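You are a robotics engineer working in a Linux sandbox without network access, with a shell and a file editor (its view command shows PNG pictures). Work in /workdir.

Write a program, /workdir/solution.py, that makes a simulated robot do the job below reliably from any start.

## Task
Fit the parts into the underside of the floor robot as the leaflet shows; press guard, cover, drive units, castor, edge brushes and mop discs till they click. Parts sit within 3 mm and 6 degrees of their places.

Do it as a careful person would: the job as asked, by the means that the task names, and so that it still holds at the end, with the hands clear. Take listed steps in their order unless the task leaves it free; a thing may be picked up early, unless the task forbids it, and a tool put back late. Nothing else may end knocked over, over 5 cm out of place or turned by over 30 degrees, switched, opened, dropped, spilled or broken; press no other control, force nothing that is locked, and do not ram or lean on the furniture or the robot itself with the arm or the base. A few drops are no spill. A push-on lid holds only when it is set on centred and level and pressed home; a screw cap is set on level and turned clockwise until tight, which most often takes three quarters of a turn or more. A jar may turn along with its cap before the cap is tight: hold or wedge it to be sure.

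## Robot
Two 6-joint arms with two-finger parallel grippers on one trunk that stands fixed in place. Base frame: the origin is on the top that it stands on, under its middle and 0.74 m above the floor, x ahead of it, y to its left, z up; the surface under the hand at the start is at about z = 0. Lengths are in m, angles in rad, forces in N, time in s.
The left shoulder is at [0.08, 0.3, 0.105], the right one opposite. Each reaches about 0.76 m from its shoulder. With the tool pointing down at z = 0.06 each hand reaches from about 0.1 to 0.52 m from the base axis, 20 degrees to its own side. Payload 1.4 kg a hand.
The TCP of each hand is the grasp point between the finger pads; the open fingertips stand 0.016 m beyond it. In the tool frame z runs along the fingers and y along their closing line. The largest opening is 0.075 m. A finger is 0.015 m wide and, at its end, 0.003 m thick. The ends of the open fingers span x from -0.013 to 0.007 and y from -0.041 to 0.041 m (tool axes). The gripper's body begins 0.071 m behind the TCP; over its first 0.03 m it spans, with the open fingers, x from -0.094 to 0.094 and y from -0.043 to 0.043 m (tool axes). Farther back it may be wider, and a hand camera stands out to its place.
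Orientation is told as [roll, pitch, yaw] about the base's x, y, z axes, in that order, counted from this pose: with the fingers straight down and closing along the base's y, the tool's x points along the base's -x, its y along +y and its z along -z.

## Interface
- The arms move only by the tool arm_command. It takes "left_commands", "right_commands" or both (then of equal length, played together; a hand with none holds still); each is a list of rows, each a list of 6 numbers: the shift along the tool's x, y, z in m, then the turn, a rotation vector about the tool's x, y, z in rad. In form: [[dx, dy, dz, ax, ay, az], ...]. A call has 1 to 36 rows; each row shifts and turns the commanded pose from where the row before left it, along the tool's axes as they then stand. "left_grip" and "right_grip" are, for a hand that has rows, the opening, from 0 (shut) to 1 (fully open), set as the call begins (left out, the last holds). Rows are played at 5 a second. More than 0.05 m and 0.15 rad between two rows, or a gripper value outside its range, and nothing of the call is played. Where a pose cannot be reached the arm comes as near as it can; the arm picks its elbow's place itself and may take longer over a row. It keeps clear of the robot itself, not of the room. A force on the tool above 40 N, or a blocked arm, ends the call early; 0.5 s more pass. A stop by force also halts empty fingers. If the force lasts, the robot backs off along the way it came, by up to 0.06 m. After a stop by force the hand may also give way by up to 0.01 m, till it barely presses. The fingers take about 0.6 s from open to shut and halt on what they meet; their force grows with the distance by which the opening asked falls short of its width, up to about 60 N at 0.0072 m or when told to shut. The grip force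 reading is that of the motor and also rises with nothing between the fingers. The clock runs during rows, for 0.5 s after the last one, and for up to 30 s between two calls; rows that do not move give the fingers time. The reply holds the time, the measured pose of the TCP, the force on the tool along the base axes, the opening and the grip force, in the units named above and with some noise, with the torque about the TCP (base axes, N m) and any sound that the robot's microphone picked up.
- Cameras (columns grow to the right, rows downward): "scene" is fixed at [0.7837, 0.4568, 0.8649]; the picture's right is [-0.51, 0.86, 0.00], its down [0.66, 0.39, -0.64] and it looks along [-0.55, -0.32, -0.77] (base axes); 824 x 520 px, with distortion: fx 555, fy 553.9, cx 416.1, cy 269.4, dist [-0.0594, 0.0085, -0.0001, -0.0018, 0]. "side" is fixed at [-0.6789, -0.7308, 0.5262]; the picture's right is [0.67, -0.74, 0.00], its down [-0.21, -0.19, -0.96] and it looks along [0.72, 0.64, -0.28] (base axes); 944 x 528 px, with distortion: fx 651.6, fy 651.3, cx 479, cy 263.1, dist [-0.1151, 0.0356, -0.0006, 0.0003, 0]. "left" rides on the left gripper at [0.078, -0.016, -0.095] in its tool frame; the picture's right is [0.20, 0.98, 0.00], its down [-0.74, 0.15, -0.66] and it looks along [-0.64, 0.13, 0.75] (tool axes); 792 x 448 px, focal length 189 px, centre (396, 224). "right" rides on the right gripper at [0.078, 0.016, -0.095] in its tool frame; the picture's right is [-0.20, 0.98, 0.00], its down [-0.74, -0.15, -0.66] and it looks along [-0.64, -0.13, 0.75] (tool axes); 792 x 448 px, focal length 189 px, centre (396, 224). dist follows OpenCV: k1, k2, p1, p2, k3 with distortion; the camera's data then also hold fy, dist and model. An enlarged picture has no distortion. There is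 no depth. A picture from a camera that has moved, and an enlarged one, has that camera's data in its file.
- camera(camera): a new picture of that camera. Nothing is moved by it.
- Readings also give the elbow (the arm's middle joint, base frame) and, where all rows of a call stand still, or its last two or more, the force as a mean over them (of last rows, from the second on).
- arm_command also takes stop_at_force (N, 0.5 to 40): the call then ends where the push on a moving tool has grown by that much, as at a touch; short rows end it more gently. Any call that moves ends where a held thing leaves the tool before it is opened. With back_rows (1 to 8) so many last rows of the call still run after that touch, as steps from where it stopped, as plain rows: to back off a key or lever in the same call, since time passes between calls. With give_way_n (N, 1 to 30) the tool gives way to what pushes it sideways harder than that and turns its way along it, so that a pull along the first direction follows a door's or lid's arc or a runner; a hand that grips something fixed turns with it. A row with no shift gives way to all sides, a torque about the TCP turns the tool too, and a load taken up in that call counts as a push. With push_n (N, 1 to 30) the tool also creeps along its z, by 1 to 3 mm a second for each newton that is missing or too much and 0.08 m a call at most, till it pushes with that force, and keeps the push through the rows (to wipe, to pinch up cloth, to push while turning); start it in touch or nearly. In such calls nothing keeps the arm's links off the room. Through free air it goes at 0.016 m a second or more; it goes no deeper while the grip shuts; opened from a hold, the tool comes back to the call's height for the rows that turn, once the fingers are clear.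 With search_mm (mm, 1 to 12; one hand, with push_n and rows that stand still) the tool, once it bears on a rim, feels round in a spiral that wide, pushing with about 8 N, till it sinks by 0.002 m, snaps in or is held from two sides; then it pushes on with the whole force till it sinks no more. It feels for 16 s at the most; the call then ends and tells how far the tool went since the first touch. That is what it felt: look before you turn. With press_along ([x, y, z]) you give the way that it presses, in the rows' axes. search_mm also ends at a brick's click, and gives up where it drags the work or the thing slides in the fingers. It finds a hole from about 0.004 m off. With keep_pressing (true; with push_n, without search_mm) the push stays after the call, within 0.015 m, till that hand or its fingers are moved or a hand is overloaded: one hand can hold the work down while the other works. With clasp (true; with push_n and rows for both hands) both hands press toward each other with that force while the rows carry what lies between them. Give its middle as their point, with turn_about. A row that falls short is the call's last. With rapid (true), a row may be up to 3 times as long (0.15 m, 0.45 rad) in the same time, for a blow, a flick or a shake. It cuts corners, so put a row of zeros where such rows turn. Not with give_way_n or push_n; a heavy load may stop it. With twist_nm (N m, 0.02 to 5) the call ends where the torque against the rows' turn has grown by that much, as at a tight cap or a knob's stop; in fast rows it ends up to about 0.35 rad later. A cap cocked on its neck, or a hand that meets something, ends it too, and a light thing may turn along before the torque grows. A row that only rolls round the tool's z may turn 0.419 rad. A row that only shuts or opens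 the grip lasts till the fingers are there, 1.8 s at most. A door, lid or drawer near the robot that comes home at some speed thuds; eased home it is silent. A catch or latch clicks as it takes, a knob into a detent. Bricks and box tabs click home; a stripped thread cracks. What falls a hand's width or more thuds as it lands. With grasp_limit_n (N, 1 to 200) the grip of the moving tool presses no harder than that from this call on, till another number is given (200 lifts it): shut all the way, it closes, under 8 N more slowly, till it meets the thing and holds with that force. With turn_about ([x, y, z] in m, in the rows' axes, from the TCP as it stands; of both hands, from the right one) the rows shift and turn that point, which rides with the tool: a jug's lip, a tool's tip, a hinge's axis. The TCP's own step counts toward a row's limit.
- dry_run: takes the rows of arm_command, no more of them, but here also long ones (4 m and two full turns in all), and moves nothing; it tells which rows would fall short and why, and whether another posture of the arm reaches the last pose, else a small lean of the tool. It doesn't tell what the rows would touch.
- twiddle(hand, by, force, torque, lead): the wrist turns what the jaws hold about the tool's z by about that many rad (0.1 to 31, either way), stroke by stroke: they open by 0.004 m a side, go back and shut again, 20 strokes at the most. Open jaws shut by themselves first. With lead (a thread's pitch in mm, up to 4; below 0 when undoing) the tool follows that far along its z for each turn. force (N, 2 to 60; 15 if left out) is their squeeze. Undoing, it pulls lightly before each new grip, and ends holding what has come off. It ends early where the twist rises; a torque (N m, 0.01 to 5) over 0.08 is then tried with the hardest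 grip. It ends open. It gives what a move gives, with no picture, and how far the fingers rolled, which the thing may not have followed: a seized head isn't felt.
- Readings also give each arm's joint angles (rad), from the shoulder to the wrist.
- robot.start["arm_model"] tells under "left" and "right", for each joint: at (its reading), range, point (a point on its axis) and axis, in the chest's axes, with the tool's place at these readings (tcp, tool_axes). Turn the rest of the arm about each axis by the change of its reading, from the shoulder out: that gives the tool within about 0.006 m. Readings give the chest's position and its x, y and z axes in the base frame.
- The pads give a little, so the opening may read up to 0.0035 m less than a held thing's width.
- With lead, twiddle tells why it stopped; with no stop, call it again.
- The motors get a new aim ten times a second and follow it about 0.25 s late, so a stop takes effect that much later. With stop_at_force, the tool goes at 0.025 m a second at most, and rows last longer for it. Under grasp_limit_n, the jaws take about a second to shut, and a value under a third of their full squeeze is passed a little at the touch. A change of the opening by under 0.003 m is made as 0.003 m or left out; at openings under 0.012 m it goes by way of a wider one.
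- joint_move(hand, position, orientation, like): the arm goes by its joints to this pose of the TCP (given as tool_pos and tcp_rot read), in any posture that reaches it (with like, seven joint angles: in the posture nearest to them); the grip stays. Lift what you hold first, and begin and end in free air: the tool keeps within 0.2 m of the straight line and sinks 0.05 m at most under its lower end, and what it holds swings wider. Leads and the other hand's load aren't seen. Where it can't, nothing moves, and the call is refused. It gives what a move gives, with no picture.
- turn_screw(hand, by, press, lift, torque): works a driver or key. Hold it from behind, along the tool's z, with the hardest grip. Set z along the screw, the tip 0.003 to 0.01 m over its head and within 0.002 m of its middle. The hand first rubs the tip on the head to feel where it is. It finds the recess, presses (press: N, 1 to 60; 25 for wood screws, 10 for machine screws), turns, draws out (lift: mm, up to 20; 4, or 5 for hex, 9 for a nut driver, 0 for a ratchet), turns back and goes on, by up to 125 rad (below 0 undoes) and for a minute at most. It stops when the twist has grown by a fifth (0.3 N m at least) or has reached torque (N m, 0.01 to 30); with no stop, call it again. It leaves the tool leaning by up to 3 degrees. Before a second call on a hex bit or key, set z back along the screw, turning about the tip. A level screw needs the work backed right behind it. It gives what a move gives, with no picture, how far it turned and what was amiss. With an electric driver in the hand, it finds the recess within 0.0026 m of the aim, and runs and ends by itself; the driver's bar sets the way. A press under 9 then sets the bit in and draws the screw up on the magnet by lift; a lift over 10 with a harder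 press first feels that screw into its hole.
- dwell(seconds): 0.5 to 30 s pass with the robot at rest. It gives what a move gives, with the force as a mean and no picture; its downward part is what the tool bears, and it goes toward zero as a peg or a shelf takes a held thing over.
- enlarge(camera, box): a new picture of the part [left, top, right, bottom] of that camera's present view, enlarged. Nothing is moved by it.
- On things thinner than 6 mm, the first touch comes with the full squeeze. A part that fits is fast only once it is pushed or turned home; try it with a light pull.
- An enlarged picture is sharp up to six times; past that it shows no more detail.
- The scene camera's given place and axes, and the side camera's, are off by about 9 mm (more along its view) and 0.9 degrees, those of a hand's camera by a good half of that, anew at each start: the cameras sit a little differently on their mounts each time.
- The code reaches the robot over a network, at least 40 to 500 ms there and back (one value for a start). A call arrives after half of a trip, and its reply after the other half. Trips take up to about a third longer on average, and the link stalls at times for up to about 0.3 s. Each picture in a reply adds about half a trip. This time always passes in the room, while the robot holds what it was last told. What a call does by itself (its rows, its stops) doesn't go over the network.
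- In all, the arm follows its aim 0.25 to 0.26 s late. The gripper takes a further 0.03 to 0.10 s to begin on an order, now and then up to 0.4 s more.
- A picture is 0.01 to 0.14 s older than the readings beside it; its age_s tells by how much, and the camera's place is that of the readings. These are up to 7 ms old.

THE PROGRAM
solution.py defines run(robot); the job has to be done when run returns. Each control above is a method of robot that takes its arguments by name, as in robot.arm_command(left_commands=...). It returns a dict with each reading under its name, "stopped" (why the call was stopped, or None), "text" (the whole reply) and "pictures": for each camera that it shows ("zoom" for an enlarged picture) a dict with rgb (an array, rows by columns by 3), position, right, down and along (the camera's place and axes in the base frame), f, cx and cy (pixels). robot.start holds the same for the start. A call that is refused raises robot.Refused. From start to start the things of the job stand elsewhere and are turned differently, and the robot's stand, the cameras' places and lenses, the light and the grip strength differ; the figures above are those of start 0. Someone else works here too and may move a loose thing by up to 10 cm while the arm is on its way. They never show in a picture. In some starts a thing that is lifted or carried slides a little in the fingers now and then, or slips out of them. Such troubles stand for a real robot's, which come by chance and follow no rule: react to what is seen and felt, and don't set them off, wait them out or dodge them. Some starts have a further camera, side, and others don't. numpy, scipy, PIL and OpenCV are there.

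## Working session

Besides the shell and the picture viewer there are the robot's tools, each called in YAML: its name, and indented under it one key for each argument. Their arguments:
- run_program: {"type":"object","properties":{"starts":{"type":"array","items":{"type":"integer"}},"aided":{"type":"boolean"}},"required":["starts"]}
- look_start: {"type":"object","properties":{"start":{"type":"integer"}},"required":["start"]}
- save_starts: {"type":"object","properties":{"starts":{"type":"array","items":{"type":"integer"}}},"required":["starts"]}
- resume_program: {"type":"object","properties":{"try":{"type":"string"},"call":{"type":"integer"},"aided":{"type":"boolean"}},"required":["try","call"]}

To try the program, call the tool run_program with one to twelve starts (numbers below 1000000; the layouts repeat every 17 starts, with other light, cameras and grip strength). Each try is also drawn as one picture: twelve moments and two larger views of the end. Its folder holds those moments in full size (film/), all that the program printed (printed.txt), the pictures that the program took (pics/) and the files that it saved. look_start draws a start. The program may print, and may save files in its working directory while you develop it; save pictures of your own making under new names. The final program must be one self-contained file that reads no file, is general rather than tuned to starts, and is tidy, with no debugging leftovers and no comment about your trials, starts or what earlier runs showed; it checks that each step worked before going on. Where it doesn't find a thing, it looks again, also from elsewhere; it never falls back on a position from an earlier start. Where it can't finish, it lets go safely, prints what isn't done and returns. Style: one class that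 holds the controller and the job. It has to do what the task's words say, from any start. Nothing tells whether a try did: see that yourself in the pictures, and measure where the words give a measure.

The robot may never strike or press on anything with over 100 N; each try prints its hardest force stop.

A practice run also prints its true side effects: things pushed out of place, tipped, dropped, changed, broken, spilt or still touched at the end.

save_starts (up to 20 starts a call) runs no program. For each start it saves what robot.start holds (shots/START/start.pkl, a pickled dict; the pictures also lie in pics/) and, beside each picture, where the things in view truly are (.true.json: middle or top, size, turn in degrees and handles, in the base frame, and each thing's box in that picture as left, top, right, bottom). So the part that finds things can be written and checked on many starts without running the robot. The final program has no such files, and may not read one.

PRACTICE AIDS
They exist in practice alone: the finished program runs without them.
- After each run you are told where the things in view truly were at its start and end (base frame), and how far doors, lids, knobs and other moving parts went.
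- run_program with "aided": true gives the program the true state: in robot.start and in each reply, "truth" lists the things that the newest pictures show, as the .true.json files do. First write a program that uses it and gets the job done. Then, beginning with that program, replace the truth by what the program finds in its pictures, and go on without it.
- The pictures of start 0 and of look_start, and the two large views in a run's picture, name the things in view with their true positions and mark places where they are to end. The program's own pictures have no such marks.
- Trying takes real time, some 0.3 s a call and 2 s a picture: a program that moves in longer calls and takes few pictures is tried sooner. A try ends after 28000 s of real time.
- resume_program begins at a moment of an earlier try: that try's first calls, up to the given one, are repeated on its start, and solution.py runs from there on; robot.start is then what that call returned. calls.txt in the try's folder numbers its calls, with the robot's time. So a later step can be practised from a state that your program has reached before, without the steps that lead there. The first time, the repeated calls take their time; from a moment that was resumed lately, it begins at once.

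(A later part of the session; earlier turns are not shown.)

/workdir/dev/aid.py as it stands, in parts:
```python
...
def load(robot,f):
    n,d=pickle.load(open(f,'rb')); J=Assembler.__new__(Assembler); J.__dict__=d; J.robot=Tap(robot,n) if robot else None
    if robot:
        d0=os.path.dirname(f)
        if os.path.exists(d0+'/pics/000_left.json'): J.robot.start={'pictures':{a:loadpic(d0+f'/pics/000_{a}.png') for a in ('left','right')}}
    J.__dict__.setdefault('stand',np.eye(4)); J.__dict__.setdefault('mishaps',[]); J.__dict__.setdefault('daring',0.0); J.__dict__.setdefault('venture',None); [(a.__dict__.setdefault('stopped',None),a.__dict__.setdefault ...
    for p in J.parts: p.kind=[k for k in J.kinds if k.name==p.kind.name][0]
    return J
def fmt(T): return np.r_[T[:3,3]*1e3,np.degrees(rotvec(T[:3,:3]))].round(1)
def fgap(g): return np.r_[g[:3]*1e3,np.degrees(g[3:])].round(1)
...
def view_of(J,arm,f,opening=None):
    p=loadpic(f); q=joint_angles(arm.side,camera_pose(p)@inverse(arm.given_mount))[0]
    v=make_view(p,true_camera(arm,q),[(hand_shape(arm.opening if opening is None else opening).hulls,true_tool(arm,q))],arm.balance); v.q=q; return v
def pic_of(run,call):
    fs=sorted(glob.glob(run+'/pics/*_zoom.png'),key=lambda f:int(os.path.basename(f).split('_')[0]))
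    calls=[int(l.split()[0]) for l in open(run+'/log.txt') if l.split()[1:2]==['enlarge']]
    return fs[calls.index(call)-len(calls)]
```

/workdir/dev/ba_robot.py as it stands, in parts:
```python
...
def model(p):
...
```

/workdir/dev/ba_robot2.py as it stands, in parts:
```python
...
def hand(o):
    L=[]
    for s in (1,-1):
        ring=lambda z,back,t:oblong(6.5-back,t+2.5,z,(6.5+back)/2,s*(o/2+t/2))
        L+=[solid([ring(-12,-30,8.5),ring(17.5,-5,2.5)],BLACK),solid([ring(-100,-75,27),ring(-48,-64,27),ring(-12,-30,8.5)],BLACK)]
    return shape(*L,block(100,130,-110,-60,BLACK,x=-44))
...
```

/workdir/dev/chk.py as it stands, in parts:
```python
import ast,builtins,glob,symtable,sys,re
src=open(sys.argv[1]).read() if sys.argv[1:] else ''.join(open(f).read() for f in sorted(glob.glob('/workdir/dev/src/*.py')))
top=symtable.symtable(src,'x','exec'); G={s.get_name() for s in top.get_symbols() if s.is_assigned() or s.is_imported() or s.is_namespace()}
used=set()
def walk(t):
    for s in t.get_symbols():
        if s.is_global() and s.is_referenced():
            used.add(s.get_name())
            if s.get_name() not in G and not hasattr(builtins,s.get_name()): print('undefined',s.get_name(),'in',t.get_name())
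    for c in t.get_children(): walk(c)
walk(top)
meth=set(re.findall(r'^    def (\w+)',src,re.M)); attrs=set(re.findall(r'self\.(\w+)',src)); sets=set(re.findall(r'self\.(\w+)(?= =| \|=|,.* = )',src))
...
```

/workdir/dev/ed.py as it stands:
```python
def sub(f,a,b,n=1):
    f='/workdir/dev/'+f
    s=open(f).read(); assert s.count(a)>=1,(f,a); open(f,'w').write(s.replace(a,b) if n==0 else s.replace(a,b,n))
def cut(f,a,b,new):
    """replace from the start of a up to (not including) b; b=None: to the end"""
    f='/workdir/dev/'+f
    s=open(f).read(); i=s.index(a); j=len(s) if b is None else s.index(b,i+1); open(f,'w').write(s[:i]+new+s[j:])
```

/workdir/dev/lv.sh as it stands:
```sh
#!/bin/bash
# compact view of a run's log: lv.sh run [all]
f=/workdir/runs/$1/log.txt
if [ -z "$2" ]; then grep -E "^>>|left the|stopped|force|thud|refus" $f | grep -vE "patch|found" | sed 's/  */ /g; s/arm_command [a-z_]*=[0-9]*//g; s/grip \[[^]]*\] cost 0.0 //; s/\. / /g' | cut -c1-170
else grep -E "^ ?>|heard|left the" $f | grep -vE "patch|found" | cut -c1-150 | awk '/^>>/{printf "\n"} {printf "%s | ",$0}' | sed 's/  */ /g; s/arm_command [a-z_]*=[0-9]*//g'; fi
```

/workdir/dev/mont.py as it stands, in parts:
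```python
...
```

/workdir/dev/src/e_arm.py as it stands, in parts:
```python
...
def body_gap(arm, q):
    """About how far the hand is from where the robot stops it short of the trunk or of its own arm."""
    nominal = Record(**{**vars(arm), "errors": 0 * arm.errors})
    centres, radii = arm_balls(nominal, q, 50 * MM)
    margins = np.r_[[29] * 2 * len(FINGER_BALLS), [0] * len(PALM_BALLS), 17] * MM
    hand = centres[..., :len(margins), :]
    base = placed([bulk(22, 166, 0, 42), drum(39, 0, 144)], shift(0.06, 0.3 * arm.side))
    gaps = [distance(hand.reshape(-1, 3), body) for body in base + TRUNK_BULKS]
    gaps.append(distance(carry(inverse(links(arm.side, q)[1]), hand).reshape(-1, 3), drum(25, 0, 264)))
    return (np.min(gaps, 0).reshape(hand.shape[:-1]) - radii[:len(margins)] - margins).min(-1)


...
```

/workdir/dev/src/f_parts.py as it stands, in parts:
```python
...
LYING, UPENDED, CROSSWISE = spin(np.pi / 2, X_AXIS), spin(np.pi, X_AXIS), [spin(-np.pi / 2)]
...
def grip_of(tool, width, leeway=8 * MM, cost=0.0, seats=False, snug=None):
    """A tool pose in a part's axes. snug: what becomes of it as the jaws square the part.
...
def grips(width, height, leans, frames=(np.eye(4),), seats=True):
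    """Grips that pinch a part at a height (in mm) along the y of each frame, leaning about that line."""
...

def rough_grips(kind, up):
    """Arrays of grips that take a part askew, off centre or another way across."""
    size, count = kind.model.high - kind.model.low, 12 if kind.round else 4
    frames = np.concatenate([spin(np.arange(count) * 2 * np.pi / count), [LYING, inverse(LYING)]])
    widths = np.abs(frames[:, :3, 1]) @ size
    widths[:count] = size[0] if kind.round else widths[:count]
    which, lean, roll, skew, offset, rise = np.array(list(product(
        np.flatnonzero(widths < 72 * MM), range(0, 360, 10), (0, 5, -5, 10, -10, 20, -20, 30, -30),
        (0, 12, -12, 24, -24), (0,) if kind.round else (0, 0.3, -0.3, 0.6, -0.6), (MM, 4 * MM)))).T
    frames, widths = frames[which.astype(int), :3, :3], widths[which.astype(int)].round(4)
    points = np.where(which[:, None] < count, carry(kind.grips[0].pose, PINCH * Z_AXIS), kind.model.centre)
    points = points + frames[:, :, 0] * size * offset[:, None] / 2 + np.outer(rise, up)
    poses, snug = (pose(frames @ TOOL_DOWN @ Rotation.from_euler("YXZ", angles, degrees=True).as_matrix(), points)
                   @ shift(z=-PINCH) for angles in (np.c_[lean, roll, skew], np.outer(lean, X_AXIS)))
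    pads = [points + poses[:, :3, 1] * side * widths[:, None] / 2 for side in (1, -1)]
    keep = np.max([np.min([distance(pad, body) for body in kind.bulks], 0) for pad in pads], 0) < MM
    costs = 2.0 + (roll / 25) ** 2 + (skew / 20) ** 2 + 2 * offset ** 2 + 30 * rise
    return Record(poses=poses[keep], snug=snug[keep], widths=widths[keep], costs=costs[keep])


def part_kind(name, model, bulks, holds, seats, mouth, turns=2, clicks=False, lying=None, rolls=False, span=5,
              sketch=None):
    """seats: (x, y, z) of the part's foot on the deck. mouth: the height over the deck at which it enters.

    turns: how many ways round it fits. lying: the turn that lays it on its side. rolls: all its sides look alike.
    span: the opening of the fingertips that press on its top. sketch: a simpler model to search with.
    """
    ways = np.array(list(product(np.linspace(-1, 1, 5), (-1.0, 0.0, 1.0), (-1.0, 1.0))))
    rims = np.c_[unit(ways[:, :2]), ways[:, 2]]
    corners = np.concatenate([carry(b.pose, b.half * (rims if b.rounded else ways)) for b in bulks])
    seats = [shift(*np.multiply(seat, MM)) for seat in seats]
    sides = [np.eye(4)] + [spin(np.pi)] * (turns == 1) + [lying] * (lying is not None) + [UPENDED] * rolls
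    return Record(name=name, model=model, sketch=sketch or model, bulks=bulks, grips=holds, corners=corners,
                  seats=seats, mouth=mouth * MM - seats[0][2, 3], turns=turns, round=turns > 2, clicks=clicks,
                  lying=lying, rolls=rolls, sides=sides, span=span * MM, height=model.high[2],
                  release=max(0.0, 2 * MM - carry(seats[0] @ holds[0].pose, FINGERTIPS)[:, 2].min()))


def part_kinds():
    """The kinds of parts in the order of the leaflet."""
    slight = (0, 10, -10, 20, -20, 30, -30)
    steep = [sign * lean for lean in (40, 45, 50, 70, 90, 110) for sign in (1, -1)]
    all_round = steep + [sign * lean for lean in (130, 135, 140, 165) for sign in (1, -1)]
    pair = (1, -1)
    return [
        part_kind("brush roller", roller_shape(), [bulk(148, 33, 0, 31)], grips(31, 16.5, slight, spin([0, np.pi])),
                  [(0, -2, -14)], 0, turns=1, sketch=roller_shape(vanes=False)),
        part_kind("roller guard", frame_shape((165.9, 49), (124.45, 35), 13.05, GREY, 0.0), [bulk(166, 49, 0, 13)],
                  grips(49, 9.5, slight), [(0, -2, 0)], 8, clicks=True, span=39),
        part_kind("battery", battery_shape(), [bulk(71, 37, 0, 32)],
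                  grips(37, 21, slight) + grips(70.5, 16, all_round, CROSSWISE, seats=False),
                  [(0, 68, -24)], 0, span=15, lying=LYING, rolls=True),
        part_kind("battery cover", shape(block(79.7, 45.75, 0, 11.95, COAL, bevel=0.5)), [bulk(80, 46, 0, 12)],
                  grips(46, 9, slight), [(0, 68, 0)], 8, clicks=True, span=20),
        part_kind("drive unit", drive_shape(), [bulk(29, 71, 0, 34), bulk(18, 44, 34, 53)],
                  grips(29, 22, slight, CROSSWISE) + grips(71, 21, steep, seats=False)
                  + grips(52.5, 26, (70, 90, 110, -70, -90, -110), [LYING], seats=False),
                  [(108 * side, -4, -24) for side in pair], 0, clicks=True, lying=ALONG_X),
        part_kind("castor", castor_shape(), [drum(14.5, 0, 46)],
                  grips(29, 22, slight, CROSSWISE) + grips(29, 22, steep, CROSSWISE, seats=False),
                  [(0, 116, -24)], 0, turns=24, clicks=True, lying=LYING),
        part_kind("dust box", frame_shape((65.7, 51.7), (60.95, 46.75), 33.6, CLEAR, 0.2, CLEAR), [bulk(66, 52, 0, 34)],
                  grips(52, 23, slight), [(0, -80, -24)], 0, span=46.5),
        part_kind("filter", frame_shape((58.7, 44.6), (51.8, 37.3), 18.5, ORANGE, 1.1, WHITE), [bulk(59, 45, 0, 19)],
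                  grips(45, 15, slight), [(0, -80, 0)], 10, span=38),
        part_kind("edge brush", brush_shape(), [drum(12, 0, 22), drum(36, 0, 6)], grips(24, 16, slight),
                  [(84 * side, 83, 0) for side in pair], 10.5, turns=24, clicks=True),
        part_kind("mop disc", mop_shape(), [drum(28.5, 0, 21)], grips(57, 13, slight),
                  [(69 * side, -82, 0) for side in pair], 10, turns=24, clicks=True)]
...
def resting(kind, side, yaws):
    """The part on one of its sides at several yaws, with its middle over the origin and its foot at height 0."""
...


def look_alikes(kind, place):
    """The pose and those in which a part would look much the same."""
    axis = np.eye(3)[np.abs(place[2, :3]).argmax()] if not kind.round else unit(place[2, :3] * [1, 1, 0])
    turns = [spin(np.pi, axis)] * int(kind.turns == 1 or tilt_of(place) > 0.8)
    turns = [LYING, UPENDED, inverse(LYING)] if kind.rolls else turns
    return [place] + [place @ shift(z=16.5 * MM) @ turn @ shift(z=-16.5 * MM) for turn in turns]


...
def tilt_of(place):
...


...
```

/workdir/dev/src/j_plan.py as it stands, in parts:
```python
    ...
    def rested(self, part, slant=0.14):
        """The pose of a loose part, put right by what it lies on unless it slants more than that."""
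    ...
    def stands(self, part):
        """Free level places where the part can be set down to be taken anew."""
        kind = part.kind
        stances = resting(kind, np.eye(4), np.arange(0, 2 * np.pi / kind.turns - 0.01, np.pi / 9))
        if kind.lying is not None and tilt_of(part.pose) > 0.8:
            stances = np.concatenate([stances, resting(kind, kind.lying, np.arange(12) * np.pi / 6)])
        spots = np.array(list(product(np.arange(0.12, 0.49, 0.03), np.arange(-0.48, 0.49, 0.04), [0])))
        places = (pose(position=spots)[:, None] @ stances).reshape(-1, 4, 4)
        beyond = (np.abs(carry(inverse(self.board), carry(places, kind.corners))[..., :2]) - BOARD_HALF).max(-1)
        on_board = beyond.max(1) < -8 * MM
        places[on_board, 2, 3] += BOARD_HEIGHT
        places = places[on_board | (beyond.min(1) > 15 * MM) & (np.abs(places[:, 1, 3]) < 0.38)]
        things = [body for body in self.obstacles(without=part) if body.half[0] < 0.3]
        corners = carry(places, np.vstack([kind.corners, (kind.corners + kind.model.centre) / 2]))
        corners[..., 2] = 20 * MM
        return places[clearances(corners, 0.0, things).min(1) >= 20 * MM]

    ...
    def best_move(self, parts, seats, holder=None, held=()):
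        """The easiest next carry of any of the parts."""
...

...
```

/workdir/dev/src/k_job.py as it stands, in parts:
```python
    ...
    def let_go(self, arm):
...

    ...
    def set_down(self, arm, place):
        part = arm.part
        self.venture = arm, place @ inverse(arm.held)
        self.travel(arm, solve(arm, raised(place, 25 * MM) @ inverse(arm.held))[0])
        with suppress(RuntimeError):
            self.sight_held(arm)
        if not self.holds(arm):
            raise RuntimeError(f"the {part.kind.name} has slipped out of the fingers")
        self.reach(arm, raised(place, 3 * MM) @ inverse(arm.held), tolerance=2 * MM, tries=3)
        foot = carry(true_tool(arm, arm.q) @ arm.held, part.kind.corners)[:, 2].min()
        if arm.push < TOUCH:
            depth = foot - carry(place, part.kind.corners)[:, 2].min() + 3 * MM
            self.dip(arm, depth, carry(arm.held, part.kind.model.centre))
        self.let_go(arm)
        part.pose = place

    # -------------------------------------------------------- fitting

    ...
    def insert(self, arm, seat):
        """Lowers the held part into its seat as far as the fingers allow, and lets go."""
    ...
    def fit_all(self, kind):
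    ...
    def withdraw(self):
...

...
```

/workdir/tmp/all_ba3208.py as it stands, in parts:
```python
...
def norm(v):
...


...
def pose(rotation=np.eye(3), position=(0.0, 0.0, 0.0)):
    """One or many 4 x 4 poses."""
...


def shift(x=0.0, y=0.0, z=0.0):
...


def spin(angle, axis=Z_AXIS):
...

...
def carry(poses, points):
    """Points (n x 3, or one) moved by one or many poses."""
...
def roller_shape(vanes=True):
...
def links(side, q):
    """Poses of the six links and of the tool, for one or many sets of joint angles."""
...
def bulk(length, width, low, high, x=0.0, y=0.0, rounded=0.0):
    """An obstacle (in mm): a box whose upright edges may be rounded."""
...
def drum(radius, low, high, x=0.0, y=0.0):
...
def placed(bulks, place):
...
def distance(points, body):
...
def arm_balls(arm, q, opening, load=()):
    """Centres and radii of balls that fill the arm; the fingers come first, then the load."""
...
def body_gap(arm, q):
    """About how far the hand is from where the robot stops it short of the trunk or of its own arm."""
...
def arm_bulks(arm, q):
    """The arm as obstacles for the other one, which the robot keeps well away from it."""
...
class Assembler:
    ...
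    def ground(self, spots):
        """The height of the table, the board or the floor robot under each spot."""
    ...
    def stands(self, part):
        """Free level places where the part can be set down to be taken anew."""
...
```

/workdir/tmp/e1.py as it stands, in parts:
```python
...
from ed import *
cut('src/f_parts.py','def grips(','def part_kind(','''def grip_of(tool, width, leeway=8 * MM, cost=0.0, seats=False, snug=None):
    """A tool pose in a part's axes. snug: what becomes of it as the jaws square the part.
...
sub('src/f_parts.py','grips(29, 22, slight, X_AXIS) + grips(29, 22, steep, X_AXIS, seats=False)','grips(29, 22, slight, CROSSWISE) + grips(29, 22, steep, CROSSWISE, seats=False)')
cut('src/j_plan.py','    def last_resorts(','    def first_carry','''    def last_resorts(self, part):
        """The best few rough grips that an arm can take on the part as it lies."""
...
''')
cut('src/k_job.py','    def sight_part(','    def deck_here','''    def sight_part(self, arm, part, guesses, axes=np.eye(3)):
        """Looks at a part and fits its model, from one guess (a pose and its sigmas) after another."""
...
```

```bash
cd /workdir/dev; cat > e.py <<'EOF'
from ed import *
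f='src/f_parts.py'
sub(f,'''def rough_grips(kind, up):''','''def rolled(holds, angles):
    """Shallow grips on the roller that are turned about its axis."""
    return [grip_of(shift(z=16.2 * MM) @ turn @ shift(z=-13.5 * MM) @ grip.pose, grip.width, 6 * MM)
            for turn in spin(np.radians(angles), X_AXIS) for grip in holds]


def rough_grips(kind, up):''')
sub(f,"clicks=False, lying=None, rolls=False","clicks=False, fallen=(), rolls=False")
sub(f,"turns: how many ways round it fits. lying: the turn that lays it on its side. rolls: all its sides look alike.",
      "turns: how many ways round it fits. rolls: all its sides look alike.\n    fallen: turns that lay it on its side, and any from which it drops back on its foot.")
sub(f,"[lying] * (lying is not None) + [UPENDED] * rolls","list(fallen[:1]) + [UPENDED] * rolls")
sub(f,"lying=lying, rolls=rolls","fallen=fallen, rolls=rolls")
sub(f,"span=15, lying=LYING","span=15, fallen=[LYING]")
sub(f,"lying=ALONG_X","fallen=[ALONG_X]")
sub(f,"clicks=True, lying=LYING","clicks=True, fallen=[LYING]")
cut(f,'''    pair = (1, -1)
    return [''','''        part_kind("roller guard"''','''    pair, across = (1, -1), grips(31, 16.5, slight, spin([0, np.pi]))
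    return [
        part_kind("brush roller", roller_shape(), [bulk(148, 33, 0, 31)],
                  across + rolled(across, np.outer(pair, (60, 70, 80, 95, 110, 120)).ravel()), [(0, -2, -14)], 0,
                  turns=1, fallen=spin(np.radians([90, -90, 28, -28]), X_AXIS), sketch=roller_shape(vanes=False)),
''')
sub(f,"    turns = [spin(np.pi, axis)] * int(kind.turns == 1 or tilt_of(place) > 0.8)\n","    turns = [spin(np.pi)] * (kind.turns == 1) + [spin(np.pi, axis)] * int(tilt_of(place) > 0.8)\n")
f='src/j_plan.py'
cut(f,"        if kind.lying is not None and","        spots = np.array(list(product(np.arange(0.12",'''        if tilt_of(part.pose) > 0.8:
            stances = np.concatenate([stances, *(resting(kind, side, np.arange(12) * np.pi / 6) for side in kind.fallen)])
''')
sub('src/k_job.py','''        self.let_go(arm)
        part.pose = place
''','''        self.let_go(arm)
        part.pose = place
        part.pose = self.rested(part, 0.6)
''')
sub('aid.py','kind.lying','kind.fallen[0]')
EOF
python e.py; cd ..; python dev/chk.py; cat > dev/t_roll2.py <<'EOF'
import sys; sys.path.insert(0,'/workdir/dev')
from aid import *
run='/workdir/runs/034_start232'
J=load(None,run+'/c128.pkl'); kind=J.kinds[0]; part=J.parts[0]
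for a in J.arms: a.q=a.rest
for roll,at,yaw in [(0,(.494,.505),-55),(90,(.563,.492),-55),(-90,(.563,.492),-55),(90,(.45,.5),-55),(-90,(.45,.5),-55),(90,(.2,.45),20),(-90,(.2,.45),80),(139,(.2,.45),80)]:
    part.pose=shift(*at)@resting(kind,spin(np.radians(roll),X_AXIS),np.radians([yaw]))[0]; part.pose[2,3]+=J.ground(part.pose[None,:3,3])[0]
    print('==',roll,at,yaw)
    for k in range(5):
        t=time.time(); part.pose=J.rested(part); m=J.best_move([part],kind.seats)
        if m is None: print('none',time.time()-t); break
        print(f'{time.time()-t:.1f}s',m.arm.name,fgap(gap(kind.grips[0].pose,m.grip.pose)).round(),f'total {m.total:.1f}','tool tilt',round(180-np.degrees(tilt_of(m.start@m.grip.pose))),round(180-np.degrees(tilt_of(m.stand@m.way@m.grip.pose))),'to',(m.stand[:3,3]*1e3).round(),round(np.degrees(tilt_of(m.stand))),m.seat is not None)
        if m.seat is not None: break
        part.pose=m.stand@m.way; part.pose=J.rested(part,.6)
EOF
/usr/bin/time -f %MkB python dev/t_roll2.py
```

```text
unknown attrs set() unused {'Assembler', 'misfit', 'section'} lines 1996 long 13bash: /usr/bin/time: No such file or directory
```

```bash
cd /workdir; echo 'import resource; print(resource.getrusage(0).ru_maxrss/1e3,"MB")' >> dev/t_roll2.py; python dev/t_roll2.py
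```

```text
== 0 (0.494, 0.505) -55
0.1s left [ -3.   0.   1. -31.   0. 177.] total 3.5 tool tilt 20 20 to [335. 152.  66.] 0 True
== 90 (0.563, 0.492) -55
3.0s left [  -2.   13.   -6.   12. -100. -142.] total 5.1 tool tilt 22 43 to [ 240. -313.    8.] 28 False
4.1s right [ 2.  0.  1.  0. 10.  0.] total 4.8 tool tilt 10 10 to [ 120. -200.    0.] 0 False
0.1s left [  5.  -0.   1.  47.  -0. 174.] total 2.8 tool tilt 30 30 to [210. 440.  12.] 0 False
0.0s left [  0.   0.   0.   0.   0. 180.] total 1.1 tool tilt 0 0 to [335. 152.  66.] 0 True
== -90 (0.563, 0.492) -55
3.2s left [  -3.  -12.  -17.  -14. -140.   81.] total 6.1 tool tilt 36 36 to [ 202. -306.   16.] 90 False
0.5s right [  2. -12.  -3.  60.   9.   5.] total 3.5 tool tilt 31 33 to [ 210. -287.    8.] 28 False
5.0s right [ 2.  0.  1.  0. 10.  0.] total 4.8 tool tilt 10 10 to [ 120. -200.    0.] 0 False
0.2s left [  5.  -0.   1.  47.  -0. 174.] total 2.8 tool tilt 30 30 to [210. 440.  12.] 0 False
0.0s left [  0.   0.   0.   0.   0. 180.] total 1.1 tool tilt 0 0 to [335. 152.  66.] 0 True
== 90 (0.45, 0.5) -55
4.7s left [  0.  12.  -6.  -0. 103. 147.] total 5.0 tool tilt 20 42 to [ 240. -313.    8.] 28 False
4.0s right [ 2.  0.  1.  0. 10.  0.] total 4.8 tool tilt 10 10 to [ 120. -200.    0.] 0 False
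0.1s left [  5.  -0.   1.  47.  -0. 174.] total 2.8 tool tilt 30 30 to [210. 440.  12.] 0 False
0.0s left [  0.   0.   0.   0.   0. 180.] total 1.1 tool tilt 0 0 to [335. 152.  66.] 0 True
== -90 (0.45, 0.5) -55
5.9s left [  0. -13. -11.  95.   0.   0.] total 6.1 tool tilt 5 5 to [226. 440.  28.] 90 False
4.1s left [  0. -12.  -6.  70.   0.   0.] total 5.0 tool tilt 20 42 to [ 240. -313.    8.] 28 False
0.4s right [ -2.   0.   1. -16.   0. 179.] total 3.9 tool tilt 10 10 to [ 120. -200.    0.] 0 False
0.0s left [ -3.   0.   1.   0. -20.   0.] total 1.8 tool tilt 20 20 to [335. 152.  66.] 0 True
== 90 (0.2, 0.45) 20
4.8s left [ -2.  13.  -6. -70.  -9.   6.] total 5.1 tool tilt 22 43 to [ 240. -313.    8.] 28 False
4.7s right [ 2.  0.  1.  0. 10.  0.] total 4.8 tool tilt 10 10 to [ 120. -200.    0.] 0 False
0.2s left [  5.  -0.   1.  47.  -0. 174.] total 2.8 tool tilt 30 30 to [210. 440.  12.] 0 False
0.0s left [  0.   0.   0.   0.   0. 180.] total 1.1 tool tilt 0 0 to [335. 152.  66.] 0 True
== -90 (0.2, 0.45) 80
3.6s left [  0. -12.  -6.  70.   0.   0.] total 5.0 tool tilt 20 42 to [ 240. -313.    8.] 28 False
0.3s right [ -2.   0.   1. -16.   0. 179.] total 3.9 tool tilt 10 10 to [ 120. -200.    0.] 0 False
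0.0s left [ -3.   0.   1.   0. -20.   0.] total 1.8 tool tilt 20 20 to [335. 152.  66.] 0 True
== 139 (0.2, 0.45) 80
5.2s left [  -2.   12.  -17. -120.   -6.   10.] total 6.1 tool tilt 21 31 to [ 210. -264.   16.] 90 False
0.9s right [  0.  13. -11. -95.  -0.  -0.] total 4.4 tool tilt 5 5 to [ 284. -368.   16.] 90 False
0.7s right [  -2.   12.   -3.   13.  -87. -151.] total 3.4 tool tilt 31 33 to [ 210. -287.    8.] 28 False
0.3s right [ -2.   0.   1. -16.   0. 179.] total 3.9 tool tilt 10 10 to [ 120. -200.    0.] 0 False
0.0s left [ -3.   0.   1.   0. -20.   0.] total 1.8 tool tilt 20 20 to [335. 152.  66.] 0 True
245.272 MB
```

```bash
cd /workdir; cat > dev/t_roll3.py <<'EOF'
import sys; sys.path.insert(0,'/workdir/dev')
from aid import *
run='/workdir/runs/034_start232'
J=load(None,run+'/c128.pkl'); kind=J.kinds[0]; part=J.parts[0]
for a in J.arms: a.q=a.rest
part.pose=shift(.563,.492)@resting(kind,spin(np.radians(90),X_AXIS),np.radians([-55]))[0]
S=J.stands(part); t=np.degrees(tilt_of(S)).round()
for tt in np.unique(t):
    s=S[t==tt]; print(tt,len(s),sorted({tuple((carry(x,kind.model.centre)[:2]*100).round().astype(int).tolist()) for x in s}))
print(fmt(J.deck),fmt(J.board))
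for p in J.parts[1:]: print(p.kind.name,(p.pose[:3,3]*1e3).round())
EOF
python dev/t_roll3.py
```

```text
0.0 258 [(12, -36), (12, -32), (12, -24), (12, -20), (15, -36), (15, -32), (15, -28), (18, -36), (18, -32), (18, -28), (21, -36), (21, -32), (21, -28), (21, 36), (21, 40), (21, 44), (24, -36), (24, -32), (27, -36), (27, -32), (30, -36), (30, -32), (33, -36), (36, -36), (39, -36), (42, -36), (42, -32), (45, -36), (45, -32), (48, -36), (48, -32), (48, -28)]
28.0 304 [(12, -20), (15, -36), (18, -36), (18, -32), (18, -28), (21, -36), (21, -32), (21, -28), (21, 36), (24, -36), (24, -32), (27, -36), (27, -32), (30, -36), (30, -32), (33, -36), (36, -36), (39, -36), (42, -36), (42, -32), (45, -36), (45, -32), (45, 36), (45, 40), (48, -36), (48, -32), (48, -28)]
90.0 372 [(12, -36), (12, -32), (12, -28), (12, -24), (12, -20), (15, -36), (15, -32), (15, -28), (18, -36), (18, -32), (18, -28), (21, -36), (21, -32), (21, -28), (21, 36), (21, 40), (21, 44), (24, -36), (24, -32), (27, -36), (27, -32), (30, -36), (30, -32), (33, -36), (36, -36), (39, -36), (42, -36), (42, -32), (45, -36), (45, -32), (45, 36), (45, 40), (45, 44), (48, -36), (48, -32), (48, -28)]
[337.1 151.7  74.   -0.   -0.  -90.1] [325.7 155.6   0.    0.    0.  -89.7]
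roller guard [376. 427.   7.]
battery [292. 367.  11.]
battery cover [123.  45.   2.]
drive unit [ 379. -254.   23.]
drive unit [426. -34.  11.]
castor [ 450. -110.   27.]
dust box [327. -51.  11.]
filter [ 336. -146.   11.]
edge brush [287. 481.  13.]
edge brush [113. 437.   1.]
mop disc [ 192. -167.   12.]
mop disc [163. -54.  10.]
```

```bash
cd /workdir; cat > solution.py <<'EOF'
import sys; sys.path.insert(0,'/workdir/dev')
from aid import *
def run(robot):
    t0=time.time(); J=load(robot,'/workdir/runs/034_start232/c128.pkl')
    try: J.fit_all(J.kinds[0])
    except Exception as e: print('EXC',repr(e))
    J.withdraw(); print('real',round(time.time()-t0))
EOF
```

```text
(no output)
```

resume_program:
  try: "034_start232"
  call: 128

```text
start 232: the program ran to its end; ended at 891 s after 315 calls; force stops 0; side effects: none; picture: runs/035_start232/film.png
truly, at the start (base frame, m): floor robot middle [0.343, 0.17, 0.049], turned -90.0 degrees; brush roller middle [0.503, 0.521, 0.025], turned -61.0 degrees; battery pack middle [0.3, 0.385, 0.028], turned -90.0 degrees; dust box middle [0.337, -0.034, 0.029], turned -81.0 degrees; filter cassette middle [0.345, -0.126, 0.022], turned -52.0 degrees; roller guard middle [0.384, 0.447, 0.019], turned -96.0 degrees; battery cover middle [0.13, 0.066, 0.006], turned 81.0 degrees; drive unit middle [0.435, -0.02, 0.039], turned -90.0 degrees; edge brush middle [0.287, 0.5, 0.023], turned -90.0 degrees; mop disc middle [0.167, -0.031, 0.02], turned 116.0 degrees; drive unit middle [0.362, -0.232, 0.024], turned -90.0 degrees; edge brush middle [0.12, 0.46, 0.011], turned -125.0 degrees; mop disc middle [0.2, -0.146, 0.023], turned 126.0 degrees; ball castor middle [0.442, -0.1, 0.026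], turned 127.0 degrees; floor robot board middle [0.335, 0.17, 0.006], turned -90.0 degrees; floor robot leaflet middle [0.609, 0.175, 0.133], turned -91.0 degrees
truly, at the end (base frame, m): floor robot middle [0.343, 0.17, 0.049], turned -90.0 degrees; brush roller middle [0.341, 0.17, 0.076], turned -90.0 degrees; battery pack middle [0.3, 0.385, 0.028], turned -90.0 degrees; dust box middle [0.337, -0.034, 0.029], turned -81.0 degrees; filter cassette middle [0.345, -0.126, 0.022], turned -52.0 degrees; roller guard middle [0.384, 0.447, 0.019], turned -96.0 degrees; battery cover middle [0.13, 0.066, 0.006], turned 81.0 degrees; drive unit middle [0.435, -0.02, 0.039], turned -90.0 degrees; edge brush middle [0.287, 0.5, 0.023], turned -90.0 degrees; mop disc middle [0.167, -0.031, 0.02], turned 116.0 degrees; drive unit middle [0.362, -0.232, 0.024], turned -90.0 degrees; edge brush middle [0.12, 0.46, 0.011], turned -125.0 degrees; mop disc middle [0.2, -0.146, 0.023], turned 126.0 degrees; ball castor middle [0.441, -0.099, 0.026], turned 123.0 degrees; floor robot board middle [0.335, 0.17, 0.006], turned -90.0 degrees
Trying again: the fingers do not get around the brush roller.
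Trying again: the fingers do not get around the brush roller.
Trying again: the fingers do not get around the brush roller.
Trying again: the fingers do not get around the brush roller.
real 281
```

```bash
cd /workdir; dev/lv.sh 035_start232; grep -n -B22 -m1 "TROUBLE" runs/035_start232/log.txt | cut -c1-190
```

```text
>> 135 brush roller left total 5.1 from [577 501 16.] tilt 90 to [ 240 -313 8.] tilt 28
>> 170 brush roller right total 4.8 from [ 240 -320 0.] tilt 0 to [ 120 -200 0.] tilt 0
>> 179 brush roller right total 4.8 from [ 243 -286 0.] tilt 0 to [ 120 -200 0.] tilt 0
>> 204 brush roller left total 2.8 from [ 120 -200 0.] tilt 0 to [210 440 12.] tilt 0
>> 212 brush roller left total 2.8 from [ 123 -208 10.] tilt 1 to [210 440 12.] tilt 0
>> 237 TROUBLE the fingers do not get around the brush roller
>> 243 brush roller left total 4.2 from [ 125 -207 10.] tilt 1 to [210 440 12.] tilt 0
>> 287 TROUBLE the fingers do not get around the brush roller
>> 292 brush roller left total 6.3 from [ 122 -208 10.] tilt 2 to [210 440 12.] tilt 0
>> 310 TROUBLE the fingers do not get around the brush roller
>> 316 brush roller left total 7.8 from [ 122 -207 10.] tilt 2 to [210 440 12.] tilt 0
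>> 360 TROUBLE the fingers do not get around the brush roller
>> 365 brush roller left grip [ 46 0 1 16 -0 179.] cost 2.8 total 8.5 from [ 122 -208 10.] tilt 2 to [210 440 12.] tilt 0
>> 397 brush roller left total 1.1 from [210 440 12.] tilt 0 to seat
139-222 arm_command left_commands=3 z 89.5 F [-0.4, 1.0, 1.0] op 0.0473 0.1  left hand out of reach, approached as far as the arm can: row 1 (row 1: the arm would meet the robot's body; shor
140-223 enlarge camera=left box=[249   0 658 231]  
141-    part q 0.59 c 0.56 e 0.79 s 0.62 n 278 [ 0.1 -0.4  0.1 -0.1  0.1  0. ] [0.47, 0.47]
142-224 enlarge camera=left box=[257   0 682 240]  
143-    part q 0.58 c 0.57 e 0.77 s 0.62 n 279 [ 0.2 -0.4  0.2 -0.1 -0.   0. ] [0.45, 0.45]
144-225 enlarge camera=left box=[256   0 677 238]  
145-    part q 0.57 c 0.56 e 0.76 s 0.62 n 278 [ 0.  -0.3  0.4 -0.   0.2  0.1] [0.43, 0.43]
146-226 arm_command left_commands=5 z 89.1 F [-0.6, -0.7, -0.1] op 0.0473 0.0  left hand out of reach, approached as far as the arm can: row 1 (row 1: the arm would meet the robot's body; sh
147-227 arm_command left_commands=3 z 88.9 F [0.1, -0.4, 0.7] op 0.0473 0.1  left hand out of reach, approached as far as the arm can: row 1 (row 1: the arm would meet the robot's body; shor
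148-228 arm_command left_commands=3 z 88.8 F [0.3, -0.8, 0.6] op 0.0473 0.0  left hand out of reach, approached as far as the arm can: row 1 (row 1: the arm would meet the robot's body; shor
149-229 arm_command left_commands=3 z 88.7 F [-0.2, 0.7, 0.8] op 0.0473 0.1  left hand out of reach, approached as far as the arm can: row 1 (row 1: the arm would meet the robot's body; shor
150-230 arm_command left_commands=3 z 88.4 F [-0.3, -0.8, 1.4] op 0.0473 0.0  left hand out of reach, approached as far as the arm can: row 1 (row 1: the arm would meet the robot's body; sho
151-231 arm_command left_commands=3 z 88.3 F [-0.6, -0.2, -0.2] op 0.0473 0.2  left hand out of reach, approached as far as the arm can: row 1 (row 1: the arm would meet the robot's body; sh
152-232 enlarge camera=left box=[246   0 657 233]  
153-    part q 0.61 c 0.61 e 0.78 s 0.63 n 279 [ 0.1  0.1 -0.2  0.  -0.1  0.1] [0.48, 0.48]
154-233 enlarge camera=left box=[253   0 680 242]  
155-    part q 0.59 c 0.60 e 0.76 s 0.61 n 279 [ 0.   0.2 -0.1  0.  -0.   0.1] [0.45, 0.45]
156-234 enlarge camera=left box=[252   0 676 240]  
157-    part q 0.59 c 0.62 e 0.74 s 0.61 n 279 [ 0.   0.1 -0.  -0.  -0.1  0.1] [0.44, 0.44]
158-235 arm_command left_commands=9 z 88.0 F [0.0, 0.5, 0.7] op 0.0473 0.0  left hand out of reach, approached as far as the arm can: row 1 (row 1: the arm would meet the robot's body; short
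159-236 arm_command left_commands=3 z 87.9 F [0.1, 0.3, 0.6] op 0.0473 0.0  left hand out of reach, approached as far as the arm can: row 1 (row 1: the arm would meet the robot's body; short
160-237 arm_command left_commands=7 z 105.7 F [-0.4, 2.4, -1.5] op 0.0473 0.0  
161:>> 237 TROUBLE the fingers do not get around the brush roller
```

```bash
cd /workdir; grep -h "robot's body" runs/035_start232/log.txt | head -3 | cut -c90-420;  grep -h "robot's body" runs/035_start232/log.txt | awk '{print $1,$5}' | tr '\n' ';' | cut -c1-1200; ls runs/035_start232/*.pkl; ls runs/035_start232/film | head -20; ls dev/*.py | tr '\n' ' '
```

```text
f reach, approached as far as the arm can: row 4 (row 4: the arm would meet the robot's body; short by 0.006 m and 0.0 rad)
 reach, approached as far as the arm can: row 1 (row 1: the arm would meet the robot's body; short by 0.015 m and 0.017 rad)
f reach, approached as far as the arm can: row 1 (row 1: the arm would meet the robot's body; short by 0.015 m and 0.017 rad)
217 90.4;218 89.9;219 89.9;220 89.8;221 89.6;222 89.5;226 89.1;227 88.9;228 88.8;229 88.7;230 88.4;231 88.3;235 88.0;236 87.9;249 89.5;250 89.3;251 89.2;252 89.1;253 89.0;254 88.9;258 86.3;259 86.2;260 86.1;261 86.0;262 85.9;263 85.9;267 85.6;268 85.5;269 85.4;270 85.2;271 85.1;272 85.0;276 84.7;277 84.8;278 84.7;279 84.6;280 84.5;281 84.4;285 84.0;286 83.9;299 88.4;300 88.3;301 88.2;302 88.0;303 87.9;304 87.7;308 87.4;309 87.2;322 90.8;323 90.6;324 90.5;325 90.4;326 90.3;327 90.2;331 90.0;332 89.9;333 89.7;334 89.6;335 89.4;336 89.3;340 88.8;341 88.7;342 88.6;343 88.4;344 88.3;345 88.3;349 87.9;350 87.8;351 87.7;352 87.6;353 87.4;354 87.3;358 81.0;359 80.5;379 46.4;380 46.3;381 46.2;
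runs/035_start232/c128.pkl
runs/035_start232/c135.pkl
runs/035_start232/c170.pkl
runs/035_start232/c179.pkl
runs/035_start232/c204.pkl
runs/035_start232/c212.pkl
runs/035_start232/c237.pkl
runs/035_start232/c287.pkl
runs/035_start232/c310.pkl
runs/035_start232/c360.pkl
runs/035_start232/c397.pkl
runs/035_start232/c440.pkl
00_0s.png
01_31s.png
02_65s.png
03_99s.png
04_138s.png
05_185s.png
06_272s.png
07_339s.png
08_432s.png
09_591s.png
10_740s.png
11_891s.png
dev/aid.py dev/ba_finger.py dev/ba_joint.py dev/ba_parts.py dev/ba_robot.py dev/ba_robot2.py dev/build.py dev/chk.py dev/e.py dev/ed.py dev/fitfix.py dev/kin.py dev/kinerr.py dev/lib.py dev/mont.py dev/paints.py dev/plantest.py dev/qstat.py dev/regress.py dev/resid.py dev/seated.py dev/stat1.py dev/stat2.py dev/stat3.py dev/stat4.py dev/stub_full.py dev/surv.py dev/t.py dev/t2.py dev/t_label.py dev/t_roll.py dev/t_roll2.py dev/t_roll3.py dev/truth.py dev/vis0.py 
```

```bash
cd /workdir; cat > dev/t.py <<'EOF'
import sys; sys.path.insert(0,'/workdir/dev')
from aid import *
run='/workdir/runs/035_start232'
J=load(None,run+'/c237.pkl'); L,R=J.arms
print(R.q.round(2),R.rest)
for call in (223,232,255,264,273,282,305,328,337,346,355,382):
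    try: v=view_of(J,L,pic_of(run,call))
    except Exception as e: print(call,'-'); continue
    q=v.q
    nl=Record(**{**vars(L),'errors':0*L.errors}); nr=Record(**{**vars(R),'errors':0*R.errors})
    c,r=arm_balls(nl,q,.047)
    gaps=np.min([distance(c,b) for b in arm_bulks(nr,R.q)],0)-r
    fr=links(1,q)
    fore=carry(fr[2],np.array([(-0.06,0,z) for z in np.linspace(0,.32,33)]))
    up=carry(fr[1],np.array([(0,0,z) for z in np.linspace(0,.264,33)]))
    base=distance(c,placed([drum(39,0,144)],shift(.06,-.3))[0])-r
    print(call,q.round(2),'body',round(body_gap(L,q)*1e3),'other',round(gaps.min()*1e3),gaps.argmin(),len(r),'obase',round(base.min()*1e3),base.argmin(),'fore-mast',round(norm(fore[:,:2]).min()*1e3),'z',round(fore[norm(fore[:,:2]).argmin(),2]*1e3),'tcp',(fr[-1][:3,3]*1e3).round())
EOF
python dev/t.py; python dev/mont.py tmp/m.png 2 800 runs/035_start232/film/08_432s.png runs/035_start232/film/09_591s.png
```

```text
[-0.85 -0.35  1.61  1.25  1.57 -0.01] [-0.85 -0.35  1.6   1.25  1.57  0.  ]
223 [1.47 0.5  1.41 0.62 1.61 0.05] body 30 other -5 60 89 obase 36 56 fore-mast 90 z 350 tcp [ 115. -196.   90.]
232 [1.47 0.5  1.41 0.62 1.61 0.05] body 30 other -5 60 89 obase 36 56 fore-mast 90 z 350 tcp [ 115. -195.   89.]
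255 [1.44 0.69 1.05 0.96 1.59 0.07] body 51 other -6 60 89 obase 28 56 fore-mast 98 z 352 tcp [ 125. -197.   89.]
264 [1.45 0.69 1.06 0.95 1.59 0.06] body 49 other -9 60 89 obase 24 60 fore-mast 96 z 351 tcp [ 123. -198.   86.]
273 [1.45 0.69 1.06 0.95 1.6  0.06] body 48 other -10 60 89 obase 23 60 fore-mast 96 z 351 tcp [ 122. -198.   85.]
282 [1.45 0.69 1.07 0.95 1.6  0.06] body 48 other -10 60 89 obase 23 60 fore-mast 96 z 350 tcp [ 122. -198.   85.]
305 [1.46 0.49 1.43 0.62 1.61 0.05] body 29 other -1 60 89 obase 39 56 fore-mast 92 z 347 tcp [ 117. -192.   88.]
328 [1.44 0.68 1.06 0.95 1.59 0.07] body 51 other -7 60 89 obase 28 56 fore-mast 98 z 353 tcp [ 124. -197.   91.]
337 [1.44 0.68 1.06 0.95 1.59 0.07] body 50 other -7 60 89 obase 27 56 fore-mast 98 z 353 tcp [ 123. -198.   90.]
346 [1.44 0.68 1.07 0.95 1.59 0.07] body 49 other -8 60 89 obase 27 56 fore-mast 97 z 353 tcp [ 123. -197.   89.]
355 [1.45 0.69 1.07 0.95 1.59 0.07] body 49 other -8 60 89 obase 26 60 fore-mast 97 z 352 tcp [ 122. -197.   88.]
382 -
```

View /workdir/tmp/m.png

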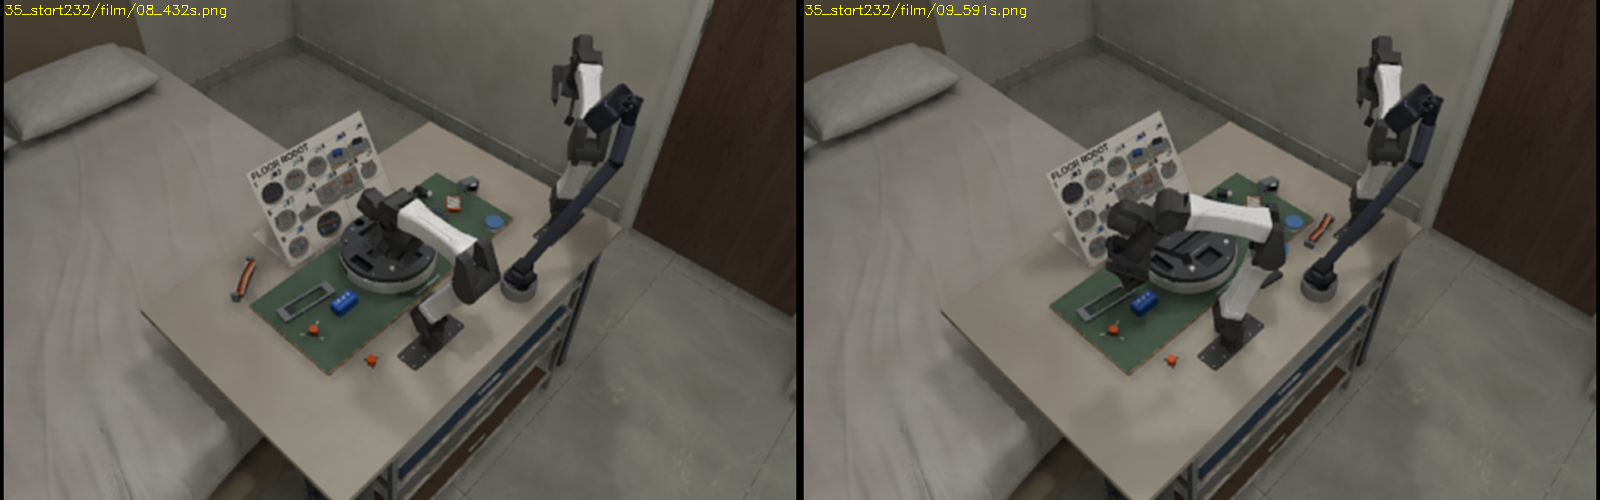

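```bash
cd /workdir/dev; cat > e.py <<'EOF'
from ed import *
f='src/e_arm.py'
sub(f,'''    base = placed([bulk(22, 166, 0, 42), drum(39, 0, 144)], shift(0.06, 0.3 * arm.side))
    gaps = [distance(hand.reshape(-1, 3), body) for body in base + TRUNK_BULKS]
''','''    bases = [body for y in (300, -300) for body in (bulk(22, 166, 0, 42, 60, y), drum(39, 0, 144, 60, y))]
    gaps = [distance(hand.reshape(-1, 3), body) for body in bases + TRUNK_BULKS]
''')
sub(f,"stops it short of the trunk or of its own arm","stops it short of the trunk, a shoulder or its own arm")
EOF
python e.py; cd ..; python dev/chk.py; cd dev; (python plantest.py 0 1 2 3 4 5 6 7 8 > ../tmp/pt1.txt &  python plantest.py 9 10 11 12 13 14 15 16 > ../tmp/pt2.txt; wait); cut -c1-150 ../tmp/pt1.txt ../tmp/pt2.txt
```

```text
unknown attrs set() unused {'Assembler', 'misfit', 'section'} lines 1996 long 13
0 1 1 1 1 4 2 1 1 2 2 19 s [0.13 0.17 0.19]
  rough 1 brush roller left w 33 [  0.   -0.1   1.   15.6 -15.6 177.8] 2.2 tooltilt 7 to [120. -80.   0.   0.   0.  80.]
1 2 1 1 1 4 3 1 1 3 2 24 s [0.13 0.15 0.2 ]
2 1 1 1 1 4 3 1 1 2 2 19 s [0.08 0.19 0.2 ]
3 2 1 1 1 3 3 1 1 2 2 11 s [0.13 0.17 0.19]
  rough 4 battery cover left w 46 [ 23.9   0.    1.    5.6 -21.8  25.4] 6.0 tooltilt 22 to [270. 320.  12.   0.   0. 120.]
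4 1 1 1 2 4 2 1 1 2 3 26 s [0.11 0.11 0.15]
5 1 1 1 1 4 3 1 1 2 2 20 s [0.23 0.27 0.29]
  rough 6 brush roller left w 33 [  -0.1   -0.1    1.    15.6   15.6 -177.8] 2.2 tooltilt 7 to [450. 400.  12.   0.   0. -80.]
6 2 1 1 1 6 3 1 1 2 2 45 s [0.17 0.21 0.27]
  rough 7 filter right w 59 [  0.2   0.3   0.9 -15.7 -15.7 -89. ] 2.0 tooltilt 9 to [ 120. -120.    0.    0.    0.  120.]
7 2 1 1 1 5 3 1 2 2 2 31 s [0.23 0.27 0.29]
8 2 1 1 1 6 3 1 1 2 2 46 s [0.15 0.18 0.21]
9 1 1 1 1 4 2 1 1 2 2 41 s [0.13 0.17 0.19]
10 1 1 1 1 4 2 1 1 2 2 14 s [0.19 0.23 0.3 ]
  rough 11 brush roller left w 33 [  -0.1   -0.1    1.    16.1   13.  -165.9] 2.6 tooltilt 8 to [ 450.  400.   12.   -0.   -0. -100.]
11 2 1 1 1 3 3 1 1 2 2 22 s [0.13 0.19 0.19]
  rough 12 battery cover right w 46 [  0.    0.    1.    2.8 -20.4  12.7] 3.8 tooltilt 21 to [120. -80.   0.   0.   0.  60.]
12 2 1 1 2 4 3 1 1 2 2 40 s [0.19 0.23 0.27]
13 1 1 1 1 6 3 1 1 2 2 76 s [0.13 0.17 0.19]
14 1 1 1 1 3 2 1 1 2 2 6 s [0.13 0.17 0.19]
15 1 1 1 1 5 2 1 1 2 2 27 s [0.13 0.2  0.21]
  rough 16 brush roller left w 33 [  0.2   0.2   1.   61.6  -0.  169.1] 2.0 tooltilt 31 to [450.  -0.  12.   0.   0. 100.]
  rough 16 drive unit right w 52 [  -1.     0.     4.2  105.    28.1 -114.6] 2.1 tooltilt 30 to [ 236.2 -480.    26.4 -127.3    0.   127.3]
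16 2 1 1 1 6 3 1 1 2 2 38 s [0.19 0.23 0.27]
```

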